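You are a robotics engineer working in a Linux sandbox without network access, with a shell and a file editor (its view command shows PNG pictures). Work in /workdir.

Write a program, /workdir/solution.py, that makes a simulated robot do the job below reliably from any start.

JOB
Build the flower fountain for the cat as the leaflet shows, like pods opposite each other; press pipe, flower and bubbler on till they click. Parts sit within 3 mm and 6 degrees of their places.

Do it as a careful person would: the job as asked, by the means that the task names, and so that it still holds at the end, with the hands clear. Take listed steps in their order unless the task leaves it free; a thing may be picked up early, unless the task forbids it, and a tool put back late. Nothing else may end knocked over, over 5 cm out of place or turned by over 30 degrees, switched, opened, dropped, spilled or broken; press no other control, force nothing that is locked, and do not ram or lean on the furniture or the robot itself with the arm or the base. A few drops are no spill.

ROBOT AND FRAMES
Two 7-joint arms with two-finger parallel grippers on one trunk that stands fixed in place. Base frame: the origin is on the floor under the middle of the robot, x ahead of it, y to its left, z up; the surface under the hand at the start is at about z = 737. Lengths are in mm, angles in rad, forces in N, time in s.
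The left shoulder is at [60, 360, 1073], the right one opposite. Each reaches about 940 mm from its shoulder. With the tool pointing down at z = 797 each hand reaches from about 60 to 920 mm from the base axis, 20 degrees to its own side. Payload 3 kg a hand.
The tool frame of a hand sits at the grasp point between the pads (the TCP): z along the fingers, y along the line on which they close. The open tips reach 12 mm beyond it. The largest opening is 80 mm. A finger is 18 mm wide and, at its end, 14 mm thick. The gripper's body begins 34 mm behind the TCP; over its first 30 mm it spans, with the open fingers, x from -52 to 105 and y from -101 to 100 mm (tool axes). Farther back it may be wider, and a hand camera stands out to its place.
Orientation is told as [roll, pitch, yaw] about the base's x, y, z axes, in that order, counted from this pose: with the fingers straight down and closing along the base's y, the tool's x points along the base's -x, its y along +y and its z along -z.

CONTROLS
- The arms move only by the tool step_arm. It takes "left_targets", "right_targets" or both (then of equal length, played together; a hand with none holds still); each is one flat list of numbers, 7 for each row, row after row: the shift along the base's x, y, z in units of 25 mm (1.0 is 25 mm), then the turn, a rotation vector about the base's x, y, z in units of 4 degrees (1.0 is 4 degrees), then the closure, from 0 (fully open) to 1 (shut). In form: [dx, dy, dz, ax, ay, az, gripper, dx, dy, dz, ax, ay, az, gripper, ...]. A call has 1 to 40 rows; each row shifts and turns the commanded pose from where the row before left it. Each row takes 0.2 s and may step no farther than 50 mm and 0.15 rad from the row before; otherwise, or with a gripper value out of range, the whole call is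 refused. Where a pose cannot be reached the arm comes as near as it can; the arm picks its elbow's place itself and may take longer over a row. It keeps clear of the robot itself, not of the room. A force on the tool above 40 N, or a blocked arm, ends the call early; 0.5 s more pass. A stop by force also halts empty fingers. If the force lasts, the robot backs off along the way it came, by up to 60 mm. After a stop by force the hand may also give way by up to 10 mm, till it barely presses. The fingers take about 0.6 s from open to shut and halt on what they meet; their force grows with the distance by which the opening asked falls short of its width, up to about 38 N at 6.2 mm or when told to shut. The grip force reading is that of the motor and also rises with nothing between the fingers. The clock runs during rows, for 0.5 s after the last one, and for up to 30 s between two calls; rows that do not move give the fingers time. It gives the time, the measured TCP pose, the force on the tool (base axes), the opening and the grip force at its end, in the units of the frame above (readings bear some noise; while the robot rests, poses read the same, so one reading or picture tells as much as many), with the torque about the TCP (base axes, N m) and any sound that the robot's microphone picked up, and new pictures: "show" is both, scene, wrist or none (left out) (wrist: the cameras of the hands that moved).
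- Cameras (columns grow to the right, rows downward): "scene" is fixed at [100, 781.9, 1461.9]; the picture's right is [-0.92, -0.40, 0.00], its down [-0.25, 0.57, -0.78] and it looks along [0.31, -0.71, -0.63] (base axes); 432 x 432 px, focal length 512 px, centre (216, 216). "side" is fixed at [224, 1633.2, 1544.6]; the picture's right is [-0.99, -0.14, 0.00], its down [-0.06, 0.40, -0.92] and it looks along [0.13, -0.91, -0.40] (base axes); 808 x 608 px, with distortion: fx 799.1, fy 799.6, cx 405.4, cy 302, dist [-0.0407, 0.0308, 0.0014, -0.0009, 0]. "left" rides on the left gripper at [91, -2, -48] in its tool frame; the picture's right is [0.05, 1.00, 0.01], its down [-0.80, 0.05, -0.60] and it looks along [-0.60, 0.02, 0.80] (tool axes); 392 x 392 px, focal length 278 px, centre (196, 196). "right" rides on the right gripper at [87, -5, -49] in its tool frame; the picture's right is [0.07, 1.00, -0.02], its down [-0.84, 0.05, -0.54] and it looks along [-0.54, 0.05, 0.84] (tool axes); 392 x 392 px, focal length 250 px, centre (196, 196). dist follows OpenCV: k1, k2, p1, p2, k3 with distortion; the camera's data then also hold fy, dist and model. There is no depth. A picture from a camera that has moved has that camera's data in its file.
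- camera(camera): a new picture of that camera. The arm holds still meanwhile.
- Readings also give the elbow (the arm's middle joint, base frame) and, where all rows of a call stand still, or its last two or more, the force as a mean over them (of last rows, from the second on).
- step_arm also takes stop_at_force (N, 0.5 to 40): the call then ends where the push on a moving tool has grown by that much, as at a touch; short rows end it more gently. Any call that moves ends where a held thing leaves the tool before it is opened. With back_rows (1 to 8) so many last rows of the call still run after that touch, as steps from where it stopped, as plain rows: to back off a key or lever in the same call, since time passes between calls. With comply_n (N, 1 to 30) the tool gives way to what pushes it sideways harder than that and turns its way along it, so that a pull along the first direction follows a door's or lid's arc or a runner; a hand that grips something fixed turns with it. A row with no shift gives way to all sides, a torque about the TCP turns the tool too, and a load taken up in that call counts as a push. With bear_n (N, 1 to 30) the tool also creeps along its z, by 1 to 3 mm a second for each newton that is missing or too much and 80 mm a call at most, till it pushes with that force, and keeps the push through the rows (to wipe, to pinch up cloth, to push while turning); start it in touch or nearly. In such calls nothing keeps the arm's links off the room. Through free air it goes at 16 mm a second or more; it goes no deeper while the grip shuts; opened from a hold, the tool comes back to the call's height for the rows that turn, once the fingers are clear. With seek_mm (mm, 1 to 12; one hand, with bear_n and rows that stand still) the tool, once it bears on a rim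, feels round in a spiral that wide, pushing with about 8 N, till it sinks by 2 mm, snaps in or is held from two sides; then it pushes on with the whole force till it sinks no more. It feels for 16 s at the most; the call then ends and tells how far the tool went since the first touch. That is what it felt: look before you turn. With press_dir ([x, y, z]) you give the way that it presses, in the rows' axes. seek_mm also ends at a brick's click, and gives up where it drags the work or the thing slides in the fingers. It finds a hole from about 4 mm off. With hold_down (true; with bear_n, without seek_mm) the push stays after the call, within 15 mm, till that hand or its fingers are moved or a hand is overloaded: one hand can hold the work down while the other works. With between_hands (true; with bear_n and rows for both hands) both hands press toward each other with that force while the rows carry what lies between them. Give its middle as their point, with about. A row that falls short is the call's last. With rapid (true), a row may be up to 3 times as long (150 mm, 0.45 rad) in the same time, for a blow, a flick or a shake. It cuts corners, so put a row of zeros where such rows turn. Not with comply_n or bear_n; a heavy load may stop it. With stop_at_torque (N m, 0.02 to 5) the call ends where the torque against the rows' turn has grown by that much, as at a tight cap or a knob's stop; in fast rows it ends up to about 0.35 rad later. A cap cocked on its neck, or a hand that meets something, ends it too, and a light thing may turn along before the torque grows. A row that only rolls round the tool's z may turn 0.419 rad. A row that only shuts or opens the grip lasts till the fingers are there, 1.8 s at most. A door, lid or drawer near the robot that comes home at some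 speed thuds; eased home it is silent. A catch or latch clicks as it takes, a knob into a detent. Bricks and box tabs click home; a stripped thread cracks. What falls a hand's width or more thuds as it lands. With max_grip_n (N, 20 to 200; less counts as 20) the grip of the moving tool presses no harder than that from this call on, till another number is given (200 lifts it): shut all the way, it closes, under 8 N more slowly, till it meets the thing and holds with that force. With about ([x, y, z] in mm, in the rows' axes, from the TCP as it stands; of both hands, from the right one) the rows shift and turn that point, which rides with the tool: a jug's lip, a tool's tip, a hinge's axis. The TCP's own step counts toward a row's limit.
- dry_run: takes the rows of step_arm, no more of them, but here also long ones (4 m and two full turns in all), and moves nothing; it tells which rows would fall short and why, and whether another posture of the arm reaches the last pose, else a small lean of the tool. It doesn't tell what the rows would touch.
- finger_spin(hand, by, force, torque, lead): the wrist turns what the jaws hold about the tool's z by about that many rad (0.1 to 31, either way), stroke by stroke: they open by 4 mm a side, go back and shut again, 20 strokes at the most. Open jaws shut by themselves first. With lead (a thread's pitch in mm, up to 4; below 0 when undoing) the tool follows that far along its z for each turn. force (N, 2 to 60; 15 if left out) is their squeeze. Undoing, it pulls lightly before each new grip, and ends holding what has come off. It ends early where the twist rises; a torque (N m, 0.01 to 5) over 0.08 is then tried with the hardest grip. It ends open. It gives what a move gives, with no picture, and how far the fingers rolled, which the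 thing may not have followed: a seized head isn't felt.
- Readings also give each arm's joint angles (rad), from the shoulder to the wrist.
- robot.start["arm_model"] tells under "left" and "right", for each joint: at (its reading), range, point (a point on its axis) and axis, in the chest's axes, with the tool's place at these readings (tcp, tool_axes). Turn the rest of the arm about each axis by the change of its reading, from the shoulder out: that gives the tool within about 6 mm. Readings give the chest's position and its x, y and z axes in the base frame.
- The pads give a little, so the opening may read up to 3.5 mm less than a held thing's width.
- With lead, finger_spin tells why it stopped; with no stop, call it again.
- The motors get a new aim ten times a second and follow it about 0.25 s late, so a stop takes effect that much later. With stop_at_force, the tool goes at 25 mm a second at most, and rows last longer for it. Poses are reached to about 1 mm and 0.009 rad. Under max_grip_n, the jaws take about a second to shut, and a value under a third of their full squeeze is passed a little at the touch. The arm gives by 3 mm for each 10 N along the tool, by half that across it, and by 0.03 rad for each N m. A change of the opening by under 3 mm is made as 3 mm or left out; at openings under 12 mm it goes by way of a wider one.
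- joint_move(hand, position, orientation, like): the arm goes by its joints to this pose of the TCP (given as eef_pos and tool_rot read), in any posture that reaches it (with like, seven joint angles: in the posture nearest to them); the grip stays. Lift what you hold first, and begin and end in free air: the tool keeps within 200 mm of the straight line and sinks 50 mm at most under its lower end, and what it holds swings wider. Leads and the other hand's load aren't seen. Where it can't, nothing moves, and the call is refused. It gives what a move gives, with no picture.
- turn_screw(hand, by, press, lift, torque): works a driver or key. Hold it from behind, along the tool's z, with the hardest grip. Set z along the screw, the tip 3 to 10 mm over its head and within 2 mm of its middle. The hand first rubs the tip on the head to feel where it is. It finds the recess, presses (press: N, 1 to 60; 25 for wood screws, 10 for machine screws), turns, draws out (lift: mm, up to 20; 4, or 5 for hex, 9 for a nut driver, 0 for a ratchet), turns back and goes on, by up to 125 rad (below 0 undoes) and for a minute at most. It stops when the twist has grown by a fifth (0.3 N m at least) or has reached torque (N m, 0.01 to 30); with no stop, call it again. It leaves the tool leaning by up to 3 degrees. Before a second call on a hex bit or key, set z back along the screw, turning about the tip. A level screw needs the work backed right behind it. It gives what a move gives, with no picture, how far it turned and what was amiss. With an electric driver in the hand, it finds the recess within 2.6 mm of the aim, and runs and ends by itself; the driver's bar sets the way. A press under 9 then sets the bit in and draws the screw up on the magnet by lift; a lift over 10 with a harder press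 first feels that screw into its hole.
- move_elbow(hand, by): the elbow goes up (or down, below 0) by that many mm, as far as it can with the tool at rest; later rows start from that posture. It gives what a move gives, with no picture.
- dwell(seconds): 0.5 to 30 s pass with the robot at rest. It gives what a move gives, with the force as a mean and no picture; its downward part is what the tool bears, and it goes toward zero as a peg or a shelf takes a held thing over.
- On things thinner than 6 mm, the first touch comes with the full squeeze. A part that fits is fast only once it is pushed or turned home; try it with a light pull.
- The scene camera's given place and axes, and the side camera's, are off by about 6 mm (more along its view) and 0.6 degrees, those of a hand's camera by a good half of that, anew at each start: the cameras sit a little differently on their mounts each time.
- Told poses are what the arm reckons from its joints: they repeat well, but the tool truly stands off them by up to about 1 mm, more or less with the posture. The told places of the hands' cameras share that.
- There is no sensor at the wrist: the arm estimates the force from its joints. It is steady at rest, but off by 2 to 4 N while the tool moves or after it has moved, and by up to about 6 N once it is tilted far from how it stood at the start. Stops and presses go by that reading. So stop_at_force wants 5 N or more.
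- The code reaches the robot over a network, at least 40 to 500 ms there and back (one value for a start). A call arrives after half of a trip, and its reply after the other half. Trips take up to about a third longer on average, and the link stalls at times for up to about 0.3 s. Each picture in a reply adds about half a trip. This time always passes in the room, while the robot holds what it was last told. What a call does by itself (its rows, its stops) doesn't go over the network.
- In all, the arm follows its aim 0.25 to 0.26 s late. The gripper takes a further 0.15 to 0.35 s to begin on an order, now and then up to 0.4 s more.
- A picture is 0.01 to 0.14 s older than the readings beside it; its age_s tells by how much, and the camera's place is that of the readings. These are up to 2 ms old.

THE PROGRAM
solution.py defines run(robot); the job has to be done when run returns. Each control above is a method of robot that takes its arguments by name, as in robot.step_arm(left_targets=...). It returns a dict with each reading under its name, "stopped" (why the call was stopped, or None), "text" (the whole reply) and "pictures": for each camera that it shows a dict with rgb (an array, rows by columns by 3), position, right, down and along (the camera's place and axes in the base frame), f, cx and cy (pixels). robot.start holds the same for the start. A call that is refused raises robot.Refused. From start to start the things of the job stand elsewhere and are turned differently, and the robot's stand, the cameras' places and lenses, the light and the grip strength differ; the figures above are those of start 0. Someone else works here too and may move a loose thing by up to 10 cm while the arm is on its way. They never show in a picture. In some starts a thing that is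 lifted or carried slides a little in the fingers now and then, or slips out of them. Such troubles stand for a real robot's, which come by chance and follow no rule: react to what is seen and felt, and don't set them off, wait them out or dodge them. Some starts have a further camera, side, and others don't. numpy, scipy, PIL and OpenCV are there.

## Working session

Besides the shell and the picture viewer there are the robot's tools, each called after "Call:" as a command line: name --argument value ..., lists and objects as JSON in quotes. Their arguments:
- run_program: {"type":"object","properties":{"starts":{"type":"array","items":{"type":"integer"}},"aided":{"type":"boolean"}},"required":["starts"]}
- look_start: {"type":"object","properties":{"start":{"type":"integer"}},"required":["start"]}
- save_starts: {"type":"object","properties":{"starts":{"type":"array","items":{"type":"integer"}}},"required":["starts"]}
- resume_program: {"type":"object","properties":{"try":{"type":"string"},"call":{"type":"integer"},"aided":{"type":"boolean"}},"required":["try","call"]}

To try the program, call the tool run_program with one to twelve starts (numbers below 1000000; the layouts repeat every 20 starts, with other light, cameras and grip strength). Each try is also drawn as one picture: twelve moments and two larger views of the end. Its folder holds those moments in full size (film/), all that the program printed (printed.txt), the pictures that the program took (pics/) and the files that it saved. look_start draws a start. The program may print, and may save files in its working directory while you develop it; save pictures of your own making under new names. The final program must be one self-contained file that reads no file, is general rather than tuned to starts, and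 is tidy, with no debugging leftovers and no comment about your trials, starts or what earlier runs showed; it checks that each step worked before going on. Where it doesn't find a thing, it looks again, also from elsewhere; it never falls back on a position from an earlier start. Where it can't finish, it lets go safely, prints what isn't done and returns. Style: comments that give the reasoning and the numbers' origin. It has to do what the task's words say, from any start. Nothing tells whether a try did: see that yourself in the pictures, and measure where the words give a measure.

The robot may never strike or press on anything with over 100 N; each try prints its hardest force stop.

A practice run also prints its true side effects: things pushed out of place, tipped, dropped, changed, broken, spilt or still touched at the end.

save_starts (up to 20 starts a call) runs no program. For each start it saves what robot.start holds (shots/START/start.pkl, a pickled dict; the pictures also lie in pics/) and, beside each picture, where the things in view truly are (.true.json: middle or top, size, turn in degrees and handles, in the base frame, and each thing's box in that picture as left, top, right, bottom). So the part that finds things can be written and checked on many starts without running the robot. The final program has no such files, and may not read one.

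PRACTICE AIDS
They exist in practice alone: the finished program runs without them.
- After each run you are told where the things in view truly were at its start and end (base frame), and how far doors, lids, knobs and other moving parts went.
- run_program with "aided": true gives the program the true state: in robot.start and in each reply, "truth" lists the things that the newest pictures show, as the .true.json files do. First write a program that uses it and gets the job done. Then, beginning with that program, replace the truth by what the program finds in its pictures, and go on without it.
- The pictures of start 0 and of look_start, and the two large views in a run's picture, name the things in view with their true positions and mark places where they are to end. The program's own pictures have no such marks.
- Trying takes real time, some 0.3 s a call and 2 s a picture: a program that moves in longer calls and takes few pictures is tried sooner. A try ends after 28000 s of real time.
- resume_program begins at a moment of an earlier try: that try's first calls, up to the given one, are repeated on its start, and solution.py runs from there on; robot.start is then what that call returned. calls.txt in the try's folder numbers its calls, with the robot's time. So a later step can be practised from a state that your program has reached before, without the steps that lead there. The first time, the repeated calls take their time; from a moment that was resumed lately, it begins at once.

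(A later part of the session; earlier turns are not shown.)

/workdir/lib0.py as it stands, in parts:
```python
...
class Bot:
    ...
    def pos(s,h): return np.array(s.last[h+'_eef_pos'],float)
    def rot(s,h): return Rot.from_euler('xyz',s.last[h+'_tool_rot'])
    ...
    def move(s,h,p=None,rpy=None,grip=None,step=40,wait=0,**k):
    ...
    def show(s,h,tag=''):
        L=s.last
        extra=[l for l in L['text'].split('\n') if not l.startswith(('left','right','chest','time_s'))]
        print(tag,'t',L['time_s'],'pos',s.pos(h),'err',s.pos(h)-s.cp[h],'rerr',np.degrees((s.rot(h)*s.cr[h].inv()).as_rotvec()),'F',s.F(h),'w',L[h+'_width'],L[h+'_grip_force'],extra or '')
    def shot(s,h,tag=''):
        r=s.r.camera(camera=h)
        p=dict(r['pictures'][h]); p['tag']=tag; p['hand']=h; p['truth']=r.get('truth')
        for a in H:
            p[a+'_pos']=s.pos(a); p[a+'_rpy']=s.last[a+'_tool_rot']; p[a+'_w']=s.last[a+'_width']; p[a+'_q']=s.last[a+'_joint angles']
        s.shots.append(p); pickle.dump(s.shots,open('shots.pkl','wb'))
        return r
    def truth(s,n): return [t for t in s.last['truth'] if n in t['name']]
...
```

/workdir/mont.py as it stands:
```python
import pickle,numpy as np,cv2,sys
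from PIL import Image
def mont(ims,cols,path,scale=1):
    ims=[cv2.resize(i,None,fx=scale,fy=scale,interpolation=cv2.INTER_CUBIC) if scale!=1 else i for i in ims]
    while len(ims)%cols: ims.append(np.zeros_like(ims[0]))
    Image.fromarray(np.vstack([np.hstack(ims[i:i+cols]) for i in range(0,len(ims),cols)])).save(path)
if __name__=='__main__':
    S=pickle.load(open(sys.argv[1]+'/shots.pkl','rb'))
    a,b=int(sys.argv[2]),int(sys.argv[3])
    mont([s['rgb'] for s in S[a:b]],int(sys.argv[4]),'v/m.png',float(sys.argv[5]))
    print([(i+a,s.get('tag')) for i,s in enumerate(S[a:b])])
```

```bash
cd /workdir; head -24 runs/006_start0/printed.txt | cut -c1-220;  python3 - <<'E'
import pickle,numpy as np
S=pickle.load(open('runs/006_start0/shots.pkl','rb'))
for i,s in enumerate(S[:10]): print(i,s['tag'],s['hand'],s[s['hand']+'_pos'],s[s['hand']+'_rpy'],s[s['hand']+'_q'])
E
python3 mont.py runs/006_start0 22 28 3 1.5
```

```text
cal t 4.8 pos [517.6 -81.6 895. ] err [ 0.3   0.33 -0.18] rerr [0.08 0.08 0.13] F [-1.2 -0.7  1.1] w 80.0 0.1 
cal t 7.7 pos [551.3 -78.6 895.3] err [ 0.67 -0.1   0.12] rerr [ 0.14 -0.1  -0.27] F [-1.  -1.   1.6] w 80.0 0.1 
cal t 9.7 pos [ 509.4 -140.   889.4] err [ 0.53 -0.13 -0.11] rerr [-0.09  0.18  0.07] F [ 0.3 -1.3  1. ] w 80.0 0.1 
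cal t 12.5 pos [ 557.  -133.9  889.1] err [-13.68  -0.39  -0.41] rerr [ -0.04  -0.23 -16.68] F [ 0.1 -2.2 -0.5] w 80.0 0.1 
cal t 13.8 pos [ 555.1 -132.4  922.4] err [-13.88  -0.53 -67.08] rerr [ -0.04  -0.23 -16.85] F [ 1.5 -1.5  2.3] w 80.0 0.0 
cal t 16.8 pos [561.4 -72.7 822.3] err [-13.52  -1.18 -67.21] rerr [  0.25   0.07 -16.62] F [ 0.5 -0.2  0.6] w 80.0 0.0 
cal t 18.6 pos [ 502.2 -116.1  829. ] err [-12.82  -0.75 -66.18] rerr [  6.71   4.49 -14.62] F [1.8 0.3 0.3] w 80.0 0.0 
above t 21.6 pos [ 521.6 -101.6  800.9] err [-14.4  -1.6 -66.1] rerr [  5.82  -5.72 -14.75] F [ 0.2 -0.1  1.5] w 80.0 0.0 
STOP stopped in row 4 (left hand): the force on the tool passed its limit at 52 N (the readings are from after the stop); the commanded pose is now the measured one
low t 23.5 pos [ 523.9 -102.   764.8] err [0. 0. 0.] rerr [0. 0. 0.] F [ 0.3 -0.5  1. ] w 80.0 0.0 ['stops so far: 1, the hardest at 52 N', 'stopped in row 4 (left hand): the force on the tool passed its limit at 52 N (t
zero t 24.7 pos [ 524.4 -101.9  765.1] err [0.5 0.1 0.3] rerr [ 0.09 -0.15  0.11] F [ 0.7 -0.3  0.8] w 80.0 0.0 ['stops so far: 1, the hardest at 52 N']
zero t 25.6 pos [ 524.4 -101.9  765.1] err [0.5 0.1 0.3] rerr [ 0.09 -0.15  0.11] F [ 0.7 -0.3  0.8] w 80.0 0.0 ['stops so far: 1, the hardest at 52 N']
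+.3 t 26.5 pos [ 524.4 -101.9  765.1] err [0.2 0.1 0.3] rerr [ 0.09 -0.15  0.11] F [ 0.7 -0.3  0.8] w 80.0 0.1 ['stops so far: 1, the hardest at 52 N']
+.3 t 27.4 pos [ 524.4 -101.9  765.1] err [-0.1  0.1  0.3] rerr [ 0.09 -0.15  0.11] F [ 0.7 -0.3  0.8] w 80.0 0.1 ['stops so far: 1, the hardest at 52 N']
+.3 t 28.3 pos [ 525.  -101.4  765.4] err [0.2 0.6 0.6] rerr [ 0.09 -0.15  0.11] F [ 0.2 -0.8  1.1] w 80.0 0.1 ['stops so far: 1, the hardest at 52 N']
+.3 t 29.2 pos [ 525.  -101.3  765.3] err [-0.1  0.7  0.5] rerr [ 0.06 -0.1   0.11] F [ 0.1 -0.9  1. ] w 80.0 0.1 ['stops so far: 1, the hardest at 52 N']
-.3 t 30.1 pos [ 525.  -101.3  765.3] err [0.2 0.4 0.5] rerr [ 0.06 -0.1   0.11] F [ 0.2 -0.8  1. ] w 80.0 0.0 ['stops so far: 1, the hardest at 52 N']
-.3 t 31.0 pos [ 525.  -101.3  765.3] err [0.5 0.1 0.5] rerr [ 0.06 -0.1   0.11] F [ 0.2 -0.8  1. ] w 80.0 0.1 ['stops so far: 1, the hardest at 52 N']
-.3 t 31.9 pos [524.7 -99.8 764.9] err [0.5 1.3 0.1] rerr [-0.11  0.07  0.29] F [-0.7 -0.7  1.7] w 80.0 0.0 ['stops so far: 1, the hardest at 52 N']
-.3 t 32.8 pos [ 524.7 -100.3  764.9] err [0.8 0.5 0.1] rerr [-0.    0.    0.23] F [-0.2 -1.1  0.7] w 80.0 0.0 ['stops so far: 1, the hardest at 52 N']
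 t 34.9 pos [ 524.7 -100.3  764.9] err [0.8 0.5 0.1] rerr [-0.   -0.    0.11] F [-0.4 -1.2  0.5] w 40.0 0.0 ['stops so far: 1, the hardest at 52 N']
 t 37.1 pos [ 524.6 -100.3  764.9] err [0.7 0.5 0.1] rerr [-0.   -0.    0.11] F [ 0.  -1.  -0.2] w 0.0 29.8 ['stops so far: 1, the hardest at 52 N']
cal t 47.3 pos [ 513.3 -111.9  895.7] err [0.12 0.56 0.52] rerr [-0.2  -0.11  0.06] F [ 1.2 -0.9 -0.2] w 80.0 0.1 ['stops so far: 1, the hardest at 52 N']
cal t 50.5 pos [520.2 -79.5 896. ] err [0.36 0.13 0.82] rerr [0. 0. 0.] F [-0.1 -0.3 -1.5] w 80.0 0.0 ['stops so far: 1, the hardest at 52 N']
0 cal left [517.6 -81.6 895. ] [0.0, 0.002, -0.766] [0.471, 0.503, 0.321, 1.874, -0.213, 0.799, 0.138]
1 cal left [551.3 -78.6 895.3] [0.0, 0.003, -2.173] [0.25, 0.614, 0.543, 1.765, -0.403, 0.876, -1.197]
2 cal left [ 509.4 -140.   889.4] [-0.002, 0.497, -2.168] [0.674, 0.728, 0.36, 1.513, -0.74, 1.251, -0.84]
3 cal left [ 557.  -133.9  889.1] [0.003, 0.497, -1.058] [0.764, 1.267, 0.206, 0.466, -0.304, 1.906, -0.211]
4 cal left [ 555.1 -132.4  922.4] [0.003, 0.497, -1.061] [0.768, 1.239, 0.213, 0.433, -0.309, 1.965, -0.22]
5 cal left [561.4 -72.7 822.3] [0.005, 0.499, 0.344] [0.482, 0.846, 0.169, 1.443, 0.295, 1.178, 0.796]
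6 cal left [ 502.2 -116.1  829. ] [0.14, 0.012, 0.377] [0.848, 0.688, -0.019, 1.686, -0.033, 0.902, 1.23]
7 cal left [ 521.6 -101.6  800.9] [0.141, 0.017, -1.025] [0.661, 0.703, 0.154, 1.789, -0.391, 0.674, 0.061]
8 cal left [ 523.9 -102.   764.8] [0.138, 0.016, -1.021] [0.67, 0.784, 0.138, 1.756, -0.407, 0.628, 0.077]
9 f40 left [ 524.7 -100.3  764.9] [0.138, 0.016, -1.019] [0.668, 0.78, 0.136, 1.761, -0.407, 0.625, 0.079]
[(22, 'pipe'), (23, 'pipe'), (24, 'pipe'), (25, 'pipe'), (26, 'hand'), (27, 'hand')]
```

View /workdir/v/m.png

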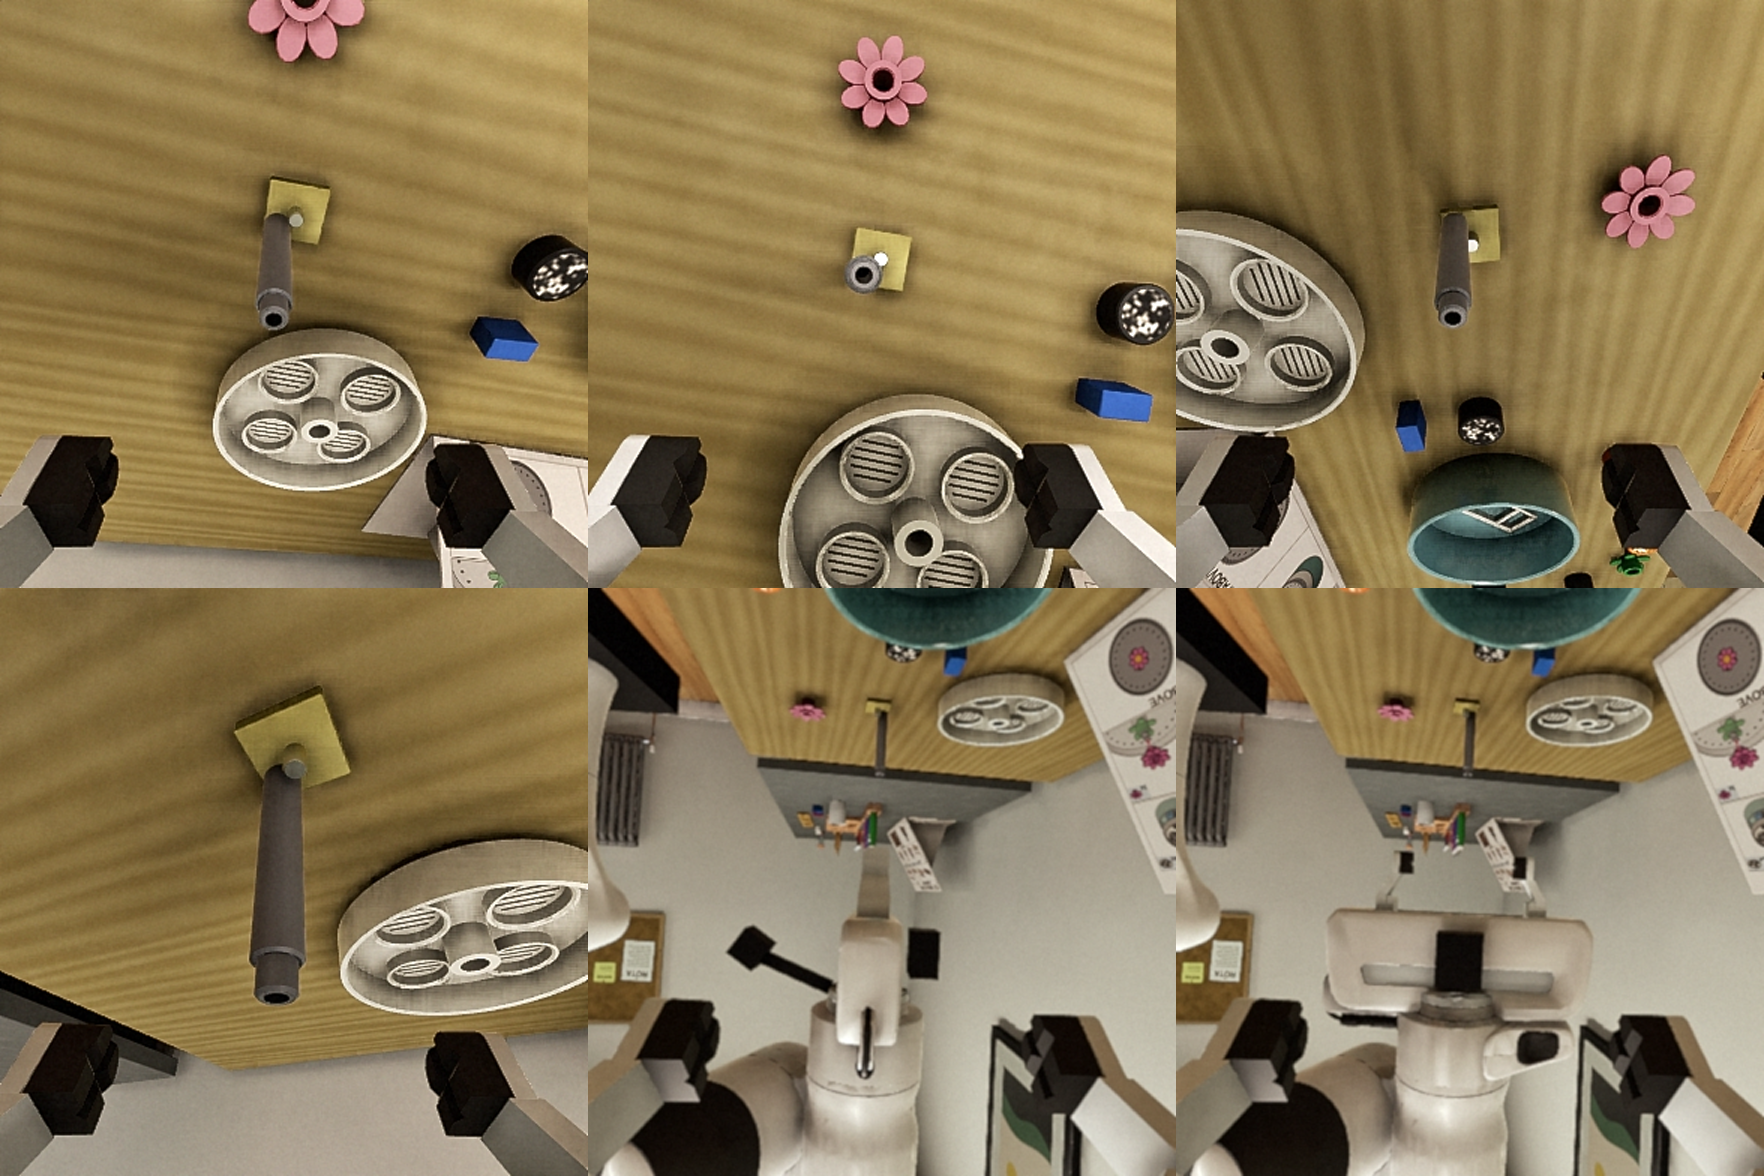

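```bash
cd /workdir
cat > meas.py <<'E'
import numpy as np, cv2, pickle, math
from scipy.spatial.transform import Rotation as Rot
from scipy.optimize import least_squares
from scipy.ndimage import map_coordinates
from PIL import Image
np.set_printoptions(precision=2,suppress=True,linewidth=200)
def load(r): return pickle.load(open(f'runs/{r}/shots.pkl','rb'))
class Cam:
    def __init__(s,p,c=np.zeros(6)):
        A=np.array([p['right'],p['down'],p['along']]).T
        u,_,vt=np.linalg.svd(A); A=u@vt
        s.o=p['position']+A@c[:3]; s.A=A@Rot.from_rotvec(np.radians(c[3:6])).as_matrix(); s.f=p['f']*(1+(c[6]/100 if len(c)>6 else 0)); s.c=np.array([p['cx'],p['cy']])-.5; s.rgb=p['rgb']
    def proj(s,P):
        q=(P-s.o)@s.A; return s.c+s.f*q[...,:2]/q[...,2:]
    def ortho(s,c,z,half,res=.25,yaw=0):
        g=np.arange(-half,half,res)+res/2; X,Y=np.meshgrid(g,-g)
        cs,sn=math.cos(yaw),math.sin(yaw)
        uv=s.proj(np.stack([c[0]+cs*X-sn*Y,c[1]+sn*X+cs*Y,np.full_like(X,z)],-1)).astype('f4')
        return cv2.remap(s.rgb,uv[...,0],uv[...,1],cv2.INTER_CUBIC)
def circ(r,z,n=60,c=(0,0),a0=0,a1=2*np.pi):
    a=np.linspace(a0,a1,n,endpoint=False)
    return np.c_[c[0]+r*np.cos(a),c[1]+r*np.sin(a),np.full(n,z),-np.sin(a),np.cos(a),np.zeros(n)]
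def seg(a,b,n=10):
    a=np.array(a,float);b=np.array(b,float);t=np.linspace(.12,.88,n)[:,None]
    return np.c_[a+t*(b-a),np.tile((b-a)/np.linalg.norm(b-a),(n,1))]
def place(M,x,y,z,yaw):
    R=Rot.from_euler('z',yaw,degrees=True).as_matrix(); return np.c_[M[:,:3]@R.T+[x,y,z],M[:,3:6]@R.T,M[:,6:]]
def pol(M,p): return np.c_[M,np.full(len(M),p)]
def search(cam,M,rng):
    uv=cam.proj(M[:,:3]); t=cam.proj(M[:,:3]+.01*M[:,3:6])-uv; t/=np.linalg.norm(t,axis=1)[:,None]; n=np.c_[-t[:,1],t[:,0]]
    s=np.arange(-rng-.5,rng+.51,.25); im=cv2.GaussianBlur(cam.rgb.astype('f4'),(0,0),.6)
    q=(uv[:,None]+s[None,:,None]*n[:,None]).astype('f4')
    v=cv2.remap(im,q[...,0],q[...,1],cv2.INTER_CUBIC); g=v[:,4:]-v[:,:-4]; s=s[2:-2]
    m=np.linalg.norm(g,axis=2)
    if M.shape[1]>6: m=np.where(M[:,6:7]==0,m,np.maximum(0,-M[:,6:7]*g.sum(2)/1.7))
    k=m.argmax(1); ok=(k>0)&(k<len(s)-1)&(m.max(1)>6)&(uv.min(1)>3)&(uv.max(1)<388)&~((uv[:,1]>270)&(abs(uv[:,0]-196)>80)); k=np.clip(k,1,len(s)-2); i=np.arange(len(k))
    a,b,c=m[i,k-1],m[i,k],m[i,k+1]; d=s[k]+.25*np.clip(.5*(a-c)/(a-2*b+c-1e-6),-1,1)
    return uv+d[:,None]*n,n,ok
def fit(fn,x0,rngs,sig=None,verbose=True):
    x=np.array(x0,float); x00=x.copy()
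    for rng in rngs:
        obs=[search(c,M,rng) for c,M in fn(x)]
        def res(x):
            r=[(((c.proj(M[:,:3])-e)*n).sum(1))[ok] for (c,M),(e,n,ok) in zip(fn(x),obs)]
            if sig is not None: r.append((x-x00)/sig*.3)
            return np.concatenate(r)
        r=least_squares(res,x,loss='cauchy',f_scale=max(.3,rng/5)); x=r.x
    if verbose: print('med res',np.median(abs(r.fun)),len(r.fun))
    return x
def draw(cam,M,sc=3):
    im=cv2.resize(cam.rgb,None,fx=sc,fy=sc,interpolation=cv2.INTER_CUBIC)
    for u in cam.proj(M[:,:3]): cv2.circle(im,tuple(int(round(a)) for a in (u+.5)*sc-.5),1,(255,0,0),-1)
    return im
E
python3 - <<'E'
from meas import *
from mont import mont
S=load('006_start0')
ims=[]
for i in (11,12,13,14,16,17):
    im=Cam(S[i]).ortho((534,-100),737+12,70,.25,math.radians(-53))
    for k in range(0,560,40): im[k,::4]=(255,0,0); im[::4,k]=(255,0,0)
    ims.append(im)
mont(ims,3,'v/m.png')
E
```

```text
(no output)
```

View /workdir/v/m.png

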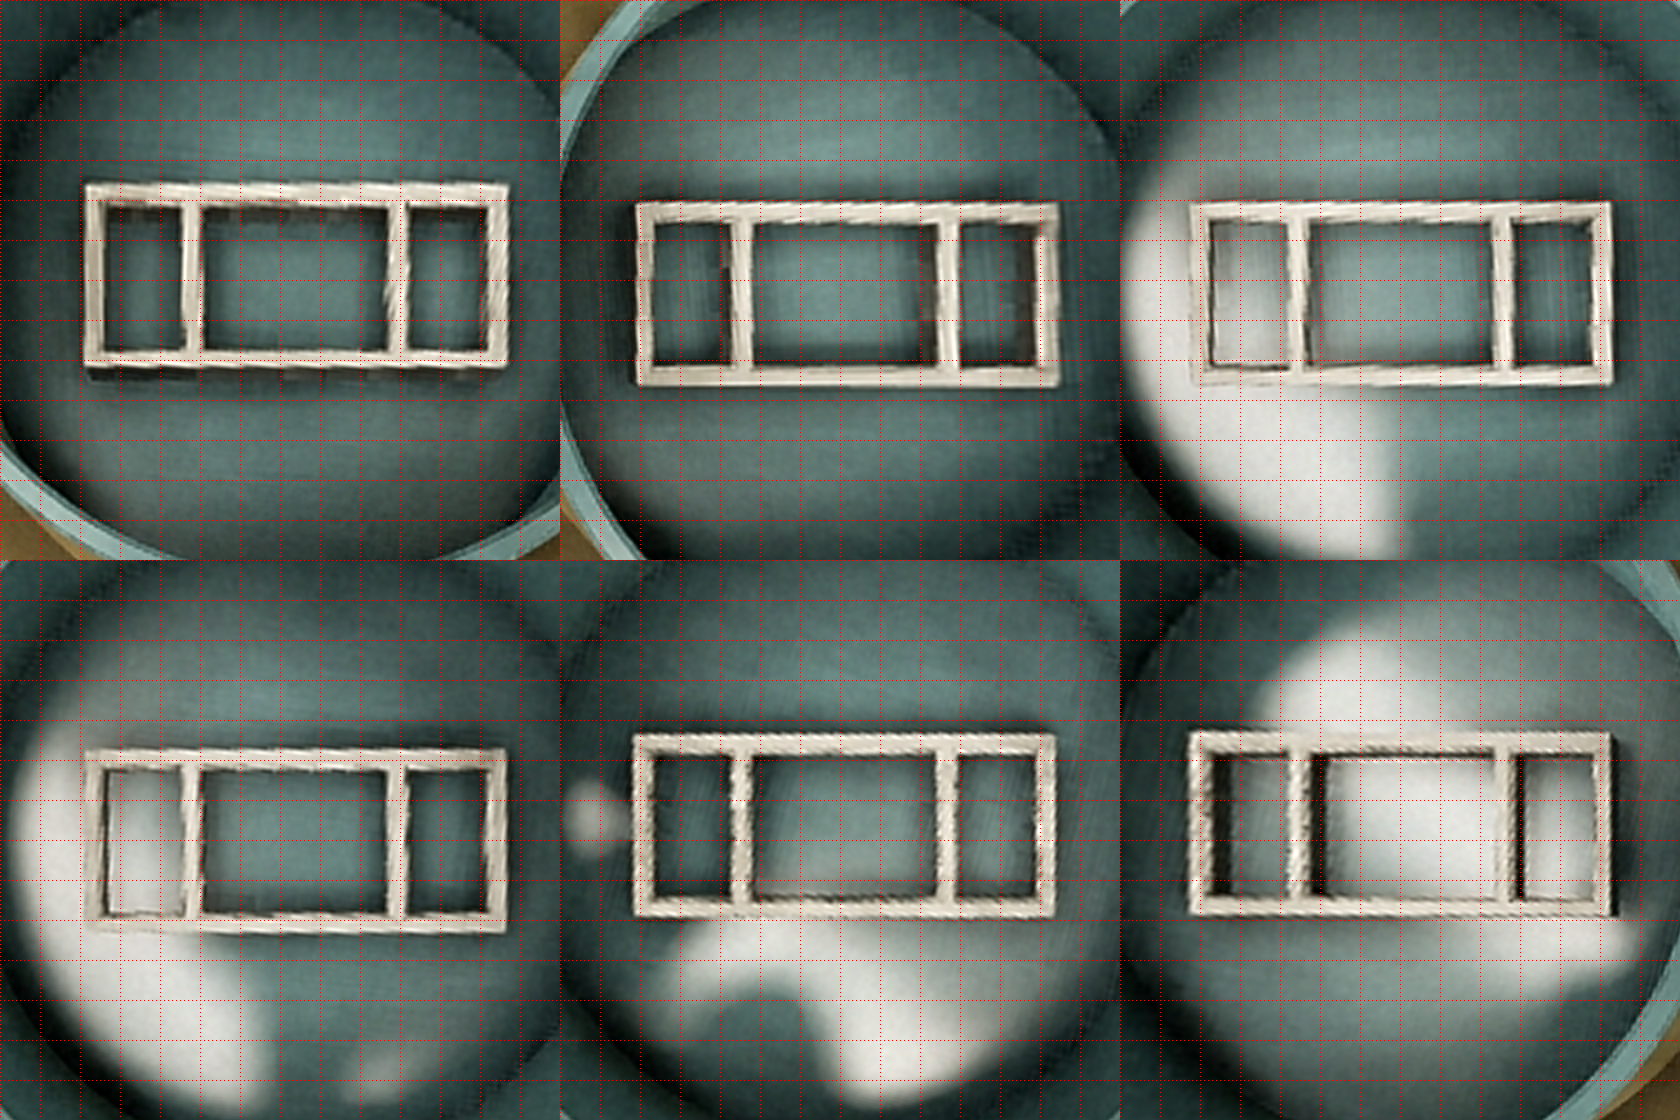

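```bash
cd /workdir; cat > m1.py <<'E'
from meas import *
from mont import mont
S=load('006_start0'); S4=load('004_start0')
def rect(x0,x1,y,z,n=8):
    c=[(x0,-y,z),(x1,-y,z),(x1,y,z),(x0,y,z)]
    return np.vstack([seg(c[i],c[(i+1)%4],n) for i in range(4)])
def basin(g):
    ox,oy,iy,px,f0,f1,fz,ro,ri,zi=g
    return np.vstack([pol(rect(-ox,ox,oy,fz,16),1),pol(rect(-px,px,iy,fz-1),-1),pol(rect(f0,f1,iy,fz-1),-1),pol(rect(-f1,-f0,iy,fz-1),-1),pol(circ(ro,52,80),0),pol(circ(ri,zi,80),-1)])
g0=[52.5,22.5,18,23,28,48,11,86,82,50]
if __name__=='__main__':
  ims=[]
  for idx,b0,c0 in((range(11,20),[534,-100,737,-53],[0,0,0,0,0,0]),(range(0,7),[536,-100,737,-52],[0]*6)):
    def fn(x): return [(Cam(S[i],x[:6]),place(basin(g0)[:160],*x[6:10])) for i in idx]
    x=fit(fn,c0+b0,[7,6,5,4,3,2],sig=np.array([4]*3+[.4]*3+[5,5,5,5])); print(x)
    def fn(x): return [(Cam(S[i],x[:6]),place(basin(x[10:]),*x[6:10])) for i in idx]
    x=fit(fn,list(x)+g0,[2,2,1.5,1.5]); print(x)
    print([round(float(np.median(abs((((c.proj(M[:,:3])-e)*n).sum(1))[ok]))),2) for c,M in fn(x) for e,n,ok in [search(c,M,2)]])
    ims+=[draw(*fn(x)[-1],2)]
  mont(ims,2,'v/m.png')
E
python3 m1.py
```

```text
med res 0.2876476891230028 1425
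[   1.85   -2.01   -0.13   -0.54    0.39    0.98  534.09 -100.02  740.16  -53.97]
med res 0.18178228363744883 2685
[   1.98   -1.33    6.31   -0.27    0.35    0.31  534.21 -100.1   736.59  -53.29   50.69   21.98   17.54   22.46   27.26   46.38   14.61   85.35   79.62   51.19]
[0.17, 0.18, 0.22, 0.19, 0.23, 0.18, 0.15, 0.2, 0.16]
med res 0.39198739121741805 1101
[  2.27   0.53  -8.98  -0.41  -0.    -0.19 535.98 -99.45 740.03 -52.41]
med res 0.2240916833936694 1988
[  1.53   0.95  -3.55  -0.17   0.02   0.08 535.68 -99.73 735.86 -52.6   50.86  22.12  17.37  22.47  27.25  46.16  14.78  85.53  79.51  51.31]
[0.3, 0.17, 0.19, 0.24, 0.23, 0.21, 0.29]
```

View /workdir/v/m.png

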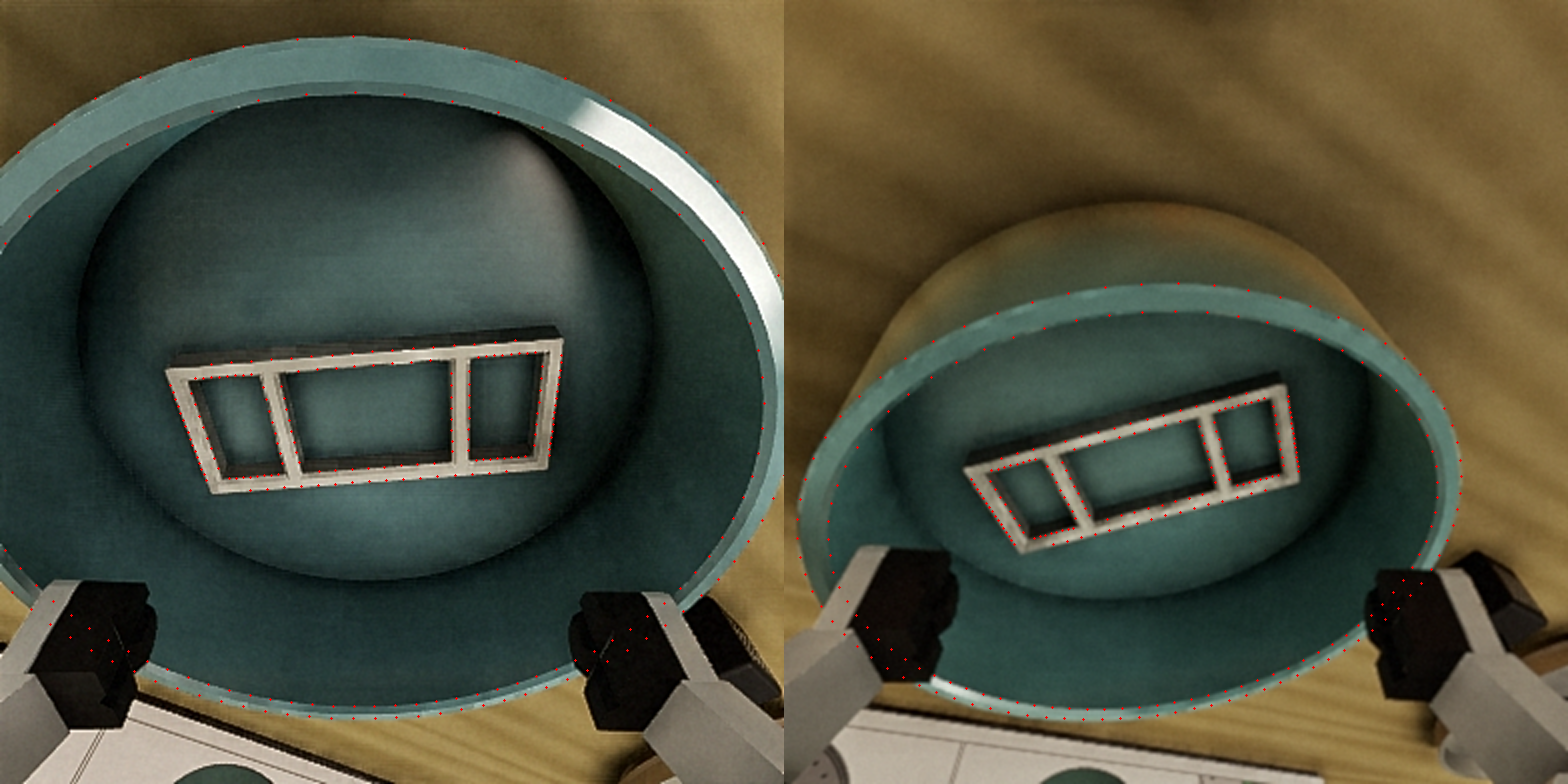

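```bash
cd /workdir; cat > m2.py <<'E'
from m1 import *
CAL={'right':np.array([1.98,-1.33,6.31,-.27,.35,.31]),'left':np.array([1.53,.95,-3.55,-.17,.02,.08])}
Z={'right':736.6,'left':736.0}
ims=[]
def go(name,shots,model,p0,g0,rngs=(6,5,4,3,2,2),show=-1):
    z=Z[shots[0]['hand']]
    def fn(x): return [(Cam(s,CAL[s['hand']]),place(model(*x[3:]),x[0],x[1],z,x[2])) for s in shots]
    x=fit(fn,list(p0)+list(g0),rngs,sig=np.full(3+len(g0),5.),verbose=False); print(name,x)
    c,M=fn(x)[show]; u=c.proj(M[:,:3]).mean(0); im=draw(c,M,4)
    w=int(min(190,max(60,np.ptp(c.proj(M[:,:3]),axis=0).max()*.6))); u=np.clip(u,w,392-w).astype(int)
    ims.append(cv2.resize(im[(u[1]-w)*4:(u[1]+w)*4,(u[0]-w)*4:(u[0]+w)*4],(480,480),interpolation=cv2.INTER_AREA))
V=np.vstack
if __name__=='__main__':
  go('pump',S4[0:2],lambda a,b,z,r,zs:V([pol(rect(-a,a,b,z),-1),pol(circ(r,zs,30),1)]),(569,82,-14),(22,17,32,4.2,42),show=0)
  go('dish hub',S4[3:6],lambda ri,ro,z:V([pol(circ(ri,z),-1),pol(circ(ro,z),0)]),(648,243,0),(8.5,14,30))
  go('dish rim',S4[3:5],lambda ri,zi,ro,zo,rb,zb:V([pol(circ(ri,zi),-1),pol(circ(ro,zo),0),pol(circ(rb,zb),1)]),(648,243,0),(86,18,89,18,82,9),show=0)
  go('dish holes',S4[3:6],lambda R,r,z:V([pol(circ(r,z,10,(R*np.cos(a),R*np.sin(a))),-1) for a in np.arange(24)*np.pi/12]),(648,243,0),(69,1.8,7),show=0)
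  go('collar',S4[6:9],lambda ri,ro,z:V([pol(circ(ri,z),-1),pol(circ(ro,z),1)]),(380,94,0),(8.5,13,17),show=1)
  go('flower',S4[24:25]+S[23:25],lambda ri,ro,z:V([pol(circ(ri,z-1),-1),pol(circ(ro,z),1)]),(388,-421,0),(6.5,12,22),(3,3,2,2),show=0)
  go('pod',S4[21:24],lambda ri,z:V([pol(circ(ri,z),0)]),(392,-147,0),(17,22),show=1)
  go('pipe',S[22:26],lambda ri,z:V([pol(circ(ri,z),-1)]),(501,-427,0),(3.5,104),(4,3,2,2))
  go('carrier hub',S4[30:33],lambda ri,ro,z:V([pol(circ(ri,z),-1),pol(circ(ro,z),0)]),(665,-385,0),(8.8,15,34),show=1)
  go('carrier rim',S4[30:33],lambda ri,zi,ro,zo:V([pol(circ(ri,zi),-1),pol(circ(ro,zo),1)]),(665,-385,0),(81,32,85,34),show=1)
  go('carrier cups',S4[30:33],lambda R,ri,zi,ro,zo:V([V([pol(circ(ri,zi,30,c),-1),pol(circ(ro,zo,30,c),1)]) for a in np.arange(4)*np.pi/2+np.pi/4 for c in [(R*np.cos(a),R*np.sin(a))]]),(665,-385,-10),(47,21,13,24,15),(8,7,6,5,4,3,2,2),show=1)
  mont(ims,4,'v/m.png')
E
python3 m2.py
```

```text
pump [569.46  82.55 -14.4   21.55  16.62  29.16   3.79  44.89]
dish hub [648.7  243.5   -0.02   8.59  14.11  30.29]
dish rim [648.72 243.29   0.2   85.69  19.73  89.45  19.91  81.37   9.81]
dish holes [648.58 243.26  -0.51  67.95   1.96  10.69]
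collar [377.46  95.33  -0.01   8.31  12.57  17.9 ]
flower [ 387.85 -419.86   -0.      6.3    11.02   22.26]
pod [ 391.94 -146.94   -0.05   16.27   22.43]
pipe [ 500.53 -427.4    -0.      3.32  104.67]
carrier hub [ 665.19 -384.4    -0.03    8.76   15.06   32.9 ]
carrier rim [ 664.63 -384.33    0.29   81.37   32.54   85.38   33.72]
carrier cups [ 665.1  -384.44  -10.7    47.96   20.59   17.46   24.03   18.9 ]
```

View /workdir/v/m.png

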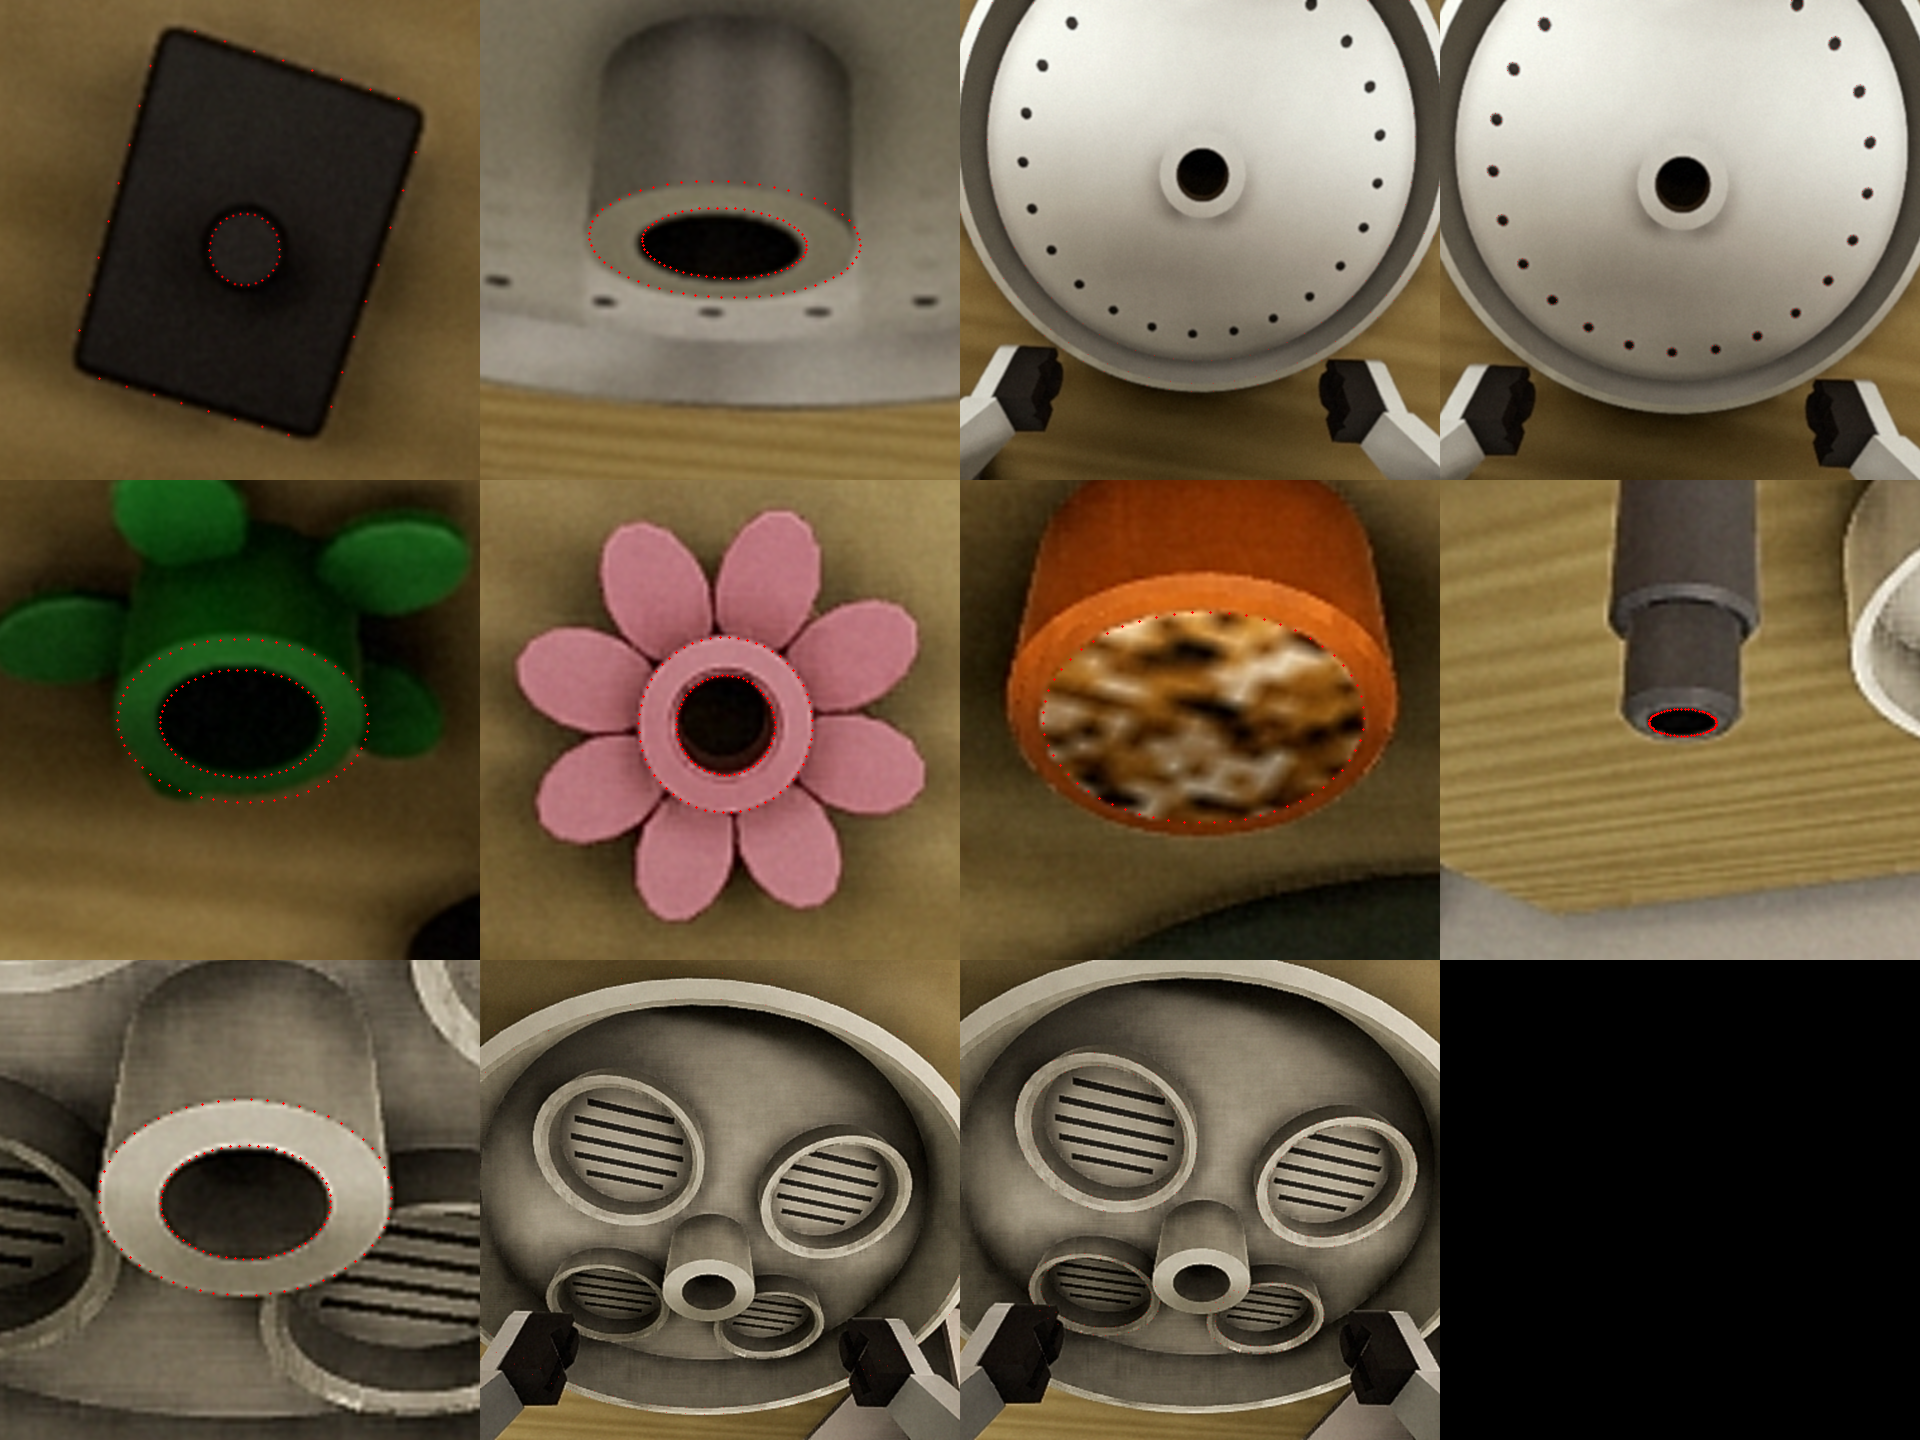

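```bash
cd /workdir
cat >> lib0.py <<'E'
def sync(b,h): b.cp[h]=b.pos(h); b.cr[h]=b.rot(h)
def go(b,h,p,rpy=None,**k):
    sync(b,h); return b.move(h,p,rpy,**k)
def fine(b,h,p,rpy,**k):
    go(b,h,p,rpy,**k)
    for i in range(3):
        if np.linalg.norm((b.pos(h)-p)[:2])<.45: break
        go(b,h,p,rpy)
def pick(b,h,x,y,z,yaw,w0,f=200,pitch=0,up=900):
    r=[0,pitch,math.radians(yaw)]
    go(b,h,[x,y,up],r,grip=1-w0/80); fine(b,h,np.array([x,y,z+30]),r,step=20); b.move(h,b.cp[h]-[0,0,b.pos(h)[2]-z],stop_at_force=8); b.show(h,'down')
    b.move(h,grip=1,wait=2,max_grip_n=f); b.show(h,'grip'); b.move(h,b.cp[h]+[0,0,up-z],step=20); b.show(h,'up'); b.shot(h,'held')
def over(b,h,x,y,z,yaw,pitch=0,up=900):
    r=[0,pitch,math.radians(yaw)]
    go(b,h,[x,y,up],r,step=30); fine(b,h,np.array([x,y,z]),r,step=15); b.show(h,'over')
def touch(b,h,d,f=6):
    b.move(h,b.cp[h]-[0,0,d],step=2,stop_at_force=f); b.show(h,'touch')
def leave(b,h,w,name,up=900):
    b.move(h,grip=1-w/80,wait=2); b.move(h,b.cp[h]+[0,0,up-b.pos(h)[2]],step=15); r=b.shot(h,'after'); print([(t['name'],t['centre'],t['yaw'],t['tilt'],t['foot_top_z']) for t in r['truth'] if name in t['name'] or 'basin' in t['name']])
PARK={'left':[480,450,980],'right':[480,-520,980]}
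E
cat lib0.py > solution.py; cat >> solution.py <<'E'
def run(robot):
    b=Bot(robot); Z=737; bx,by,ba=535.8,-99.8,-52.5
    u=np.array([math.cos(math.radians(ba)),math.sin(math.radians(ba))])*36.8
    go(b,'right',PARK['right']); h='left'
    pick(b,h,569.4,82.5,Z+24,-14.4,60); over(b,h,bx,by,Z+45,ba); b.shot(h,'over'); touch(b,h,22); leave(b,h,46,'fountain pump')
    pick(b,h,385,265,Z+23,-52,60,20); over(b,h,bx-u[0],by-u[1],Z+45,ba); b.shot(h,'over'); touch(b,h,22); leave(b,h,46,'foam')
    go(b,h,PARK[h],[0,0,0]); h='right'
    pick(b,h,577,-257,Z+23,-4,60,20); over(b,h,bx+u[0],by+u[1],Z+45,ba); b.shot(h,'over'); touch(b,h,22); leave(b,h,46,'foam')
    pick(b,h,500.6,-427.3,Z+8+78,0,45,up=920)
    go(b,h,[500,-130,1050],[0,0,0])
    go(b,'left',[500,130,1000],[0,0,-math.pi/2]); go(b,'left',[500,0,1000],[0,-1.2,-math.pi/2]); b.show('left'); b.shot('left','under')
    go(b,'left',[500,130,1000],[0,0,-math.pi/2]); go(b,'left',PARK['left'],[0,0,0])
    over(b,h,bx,by,Z+5+42+78+8,25,up=920); b.shot(h,'over'); touch(b,h,25)
    for f in(10,15,20,25,30):
        b.move(h,wait=4,bear_n=f); b.show(h,f'bear{f}')
    leave(b,h,30,'pipe',920)
E
```

```text
(no output)
```

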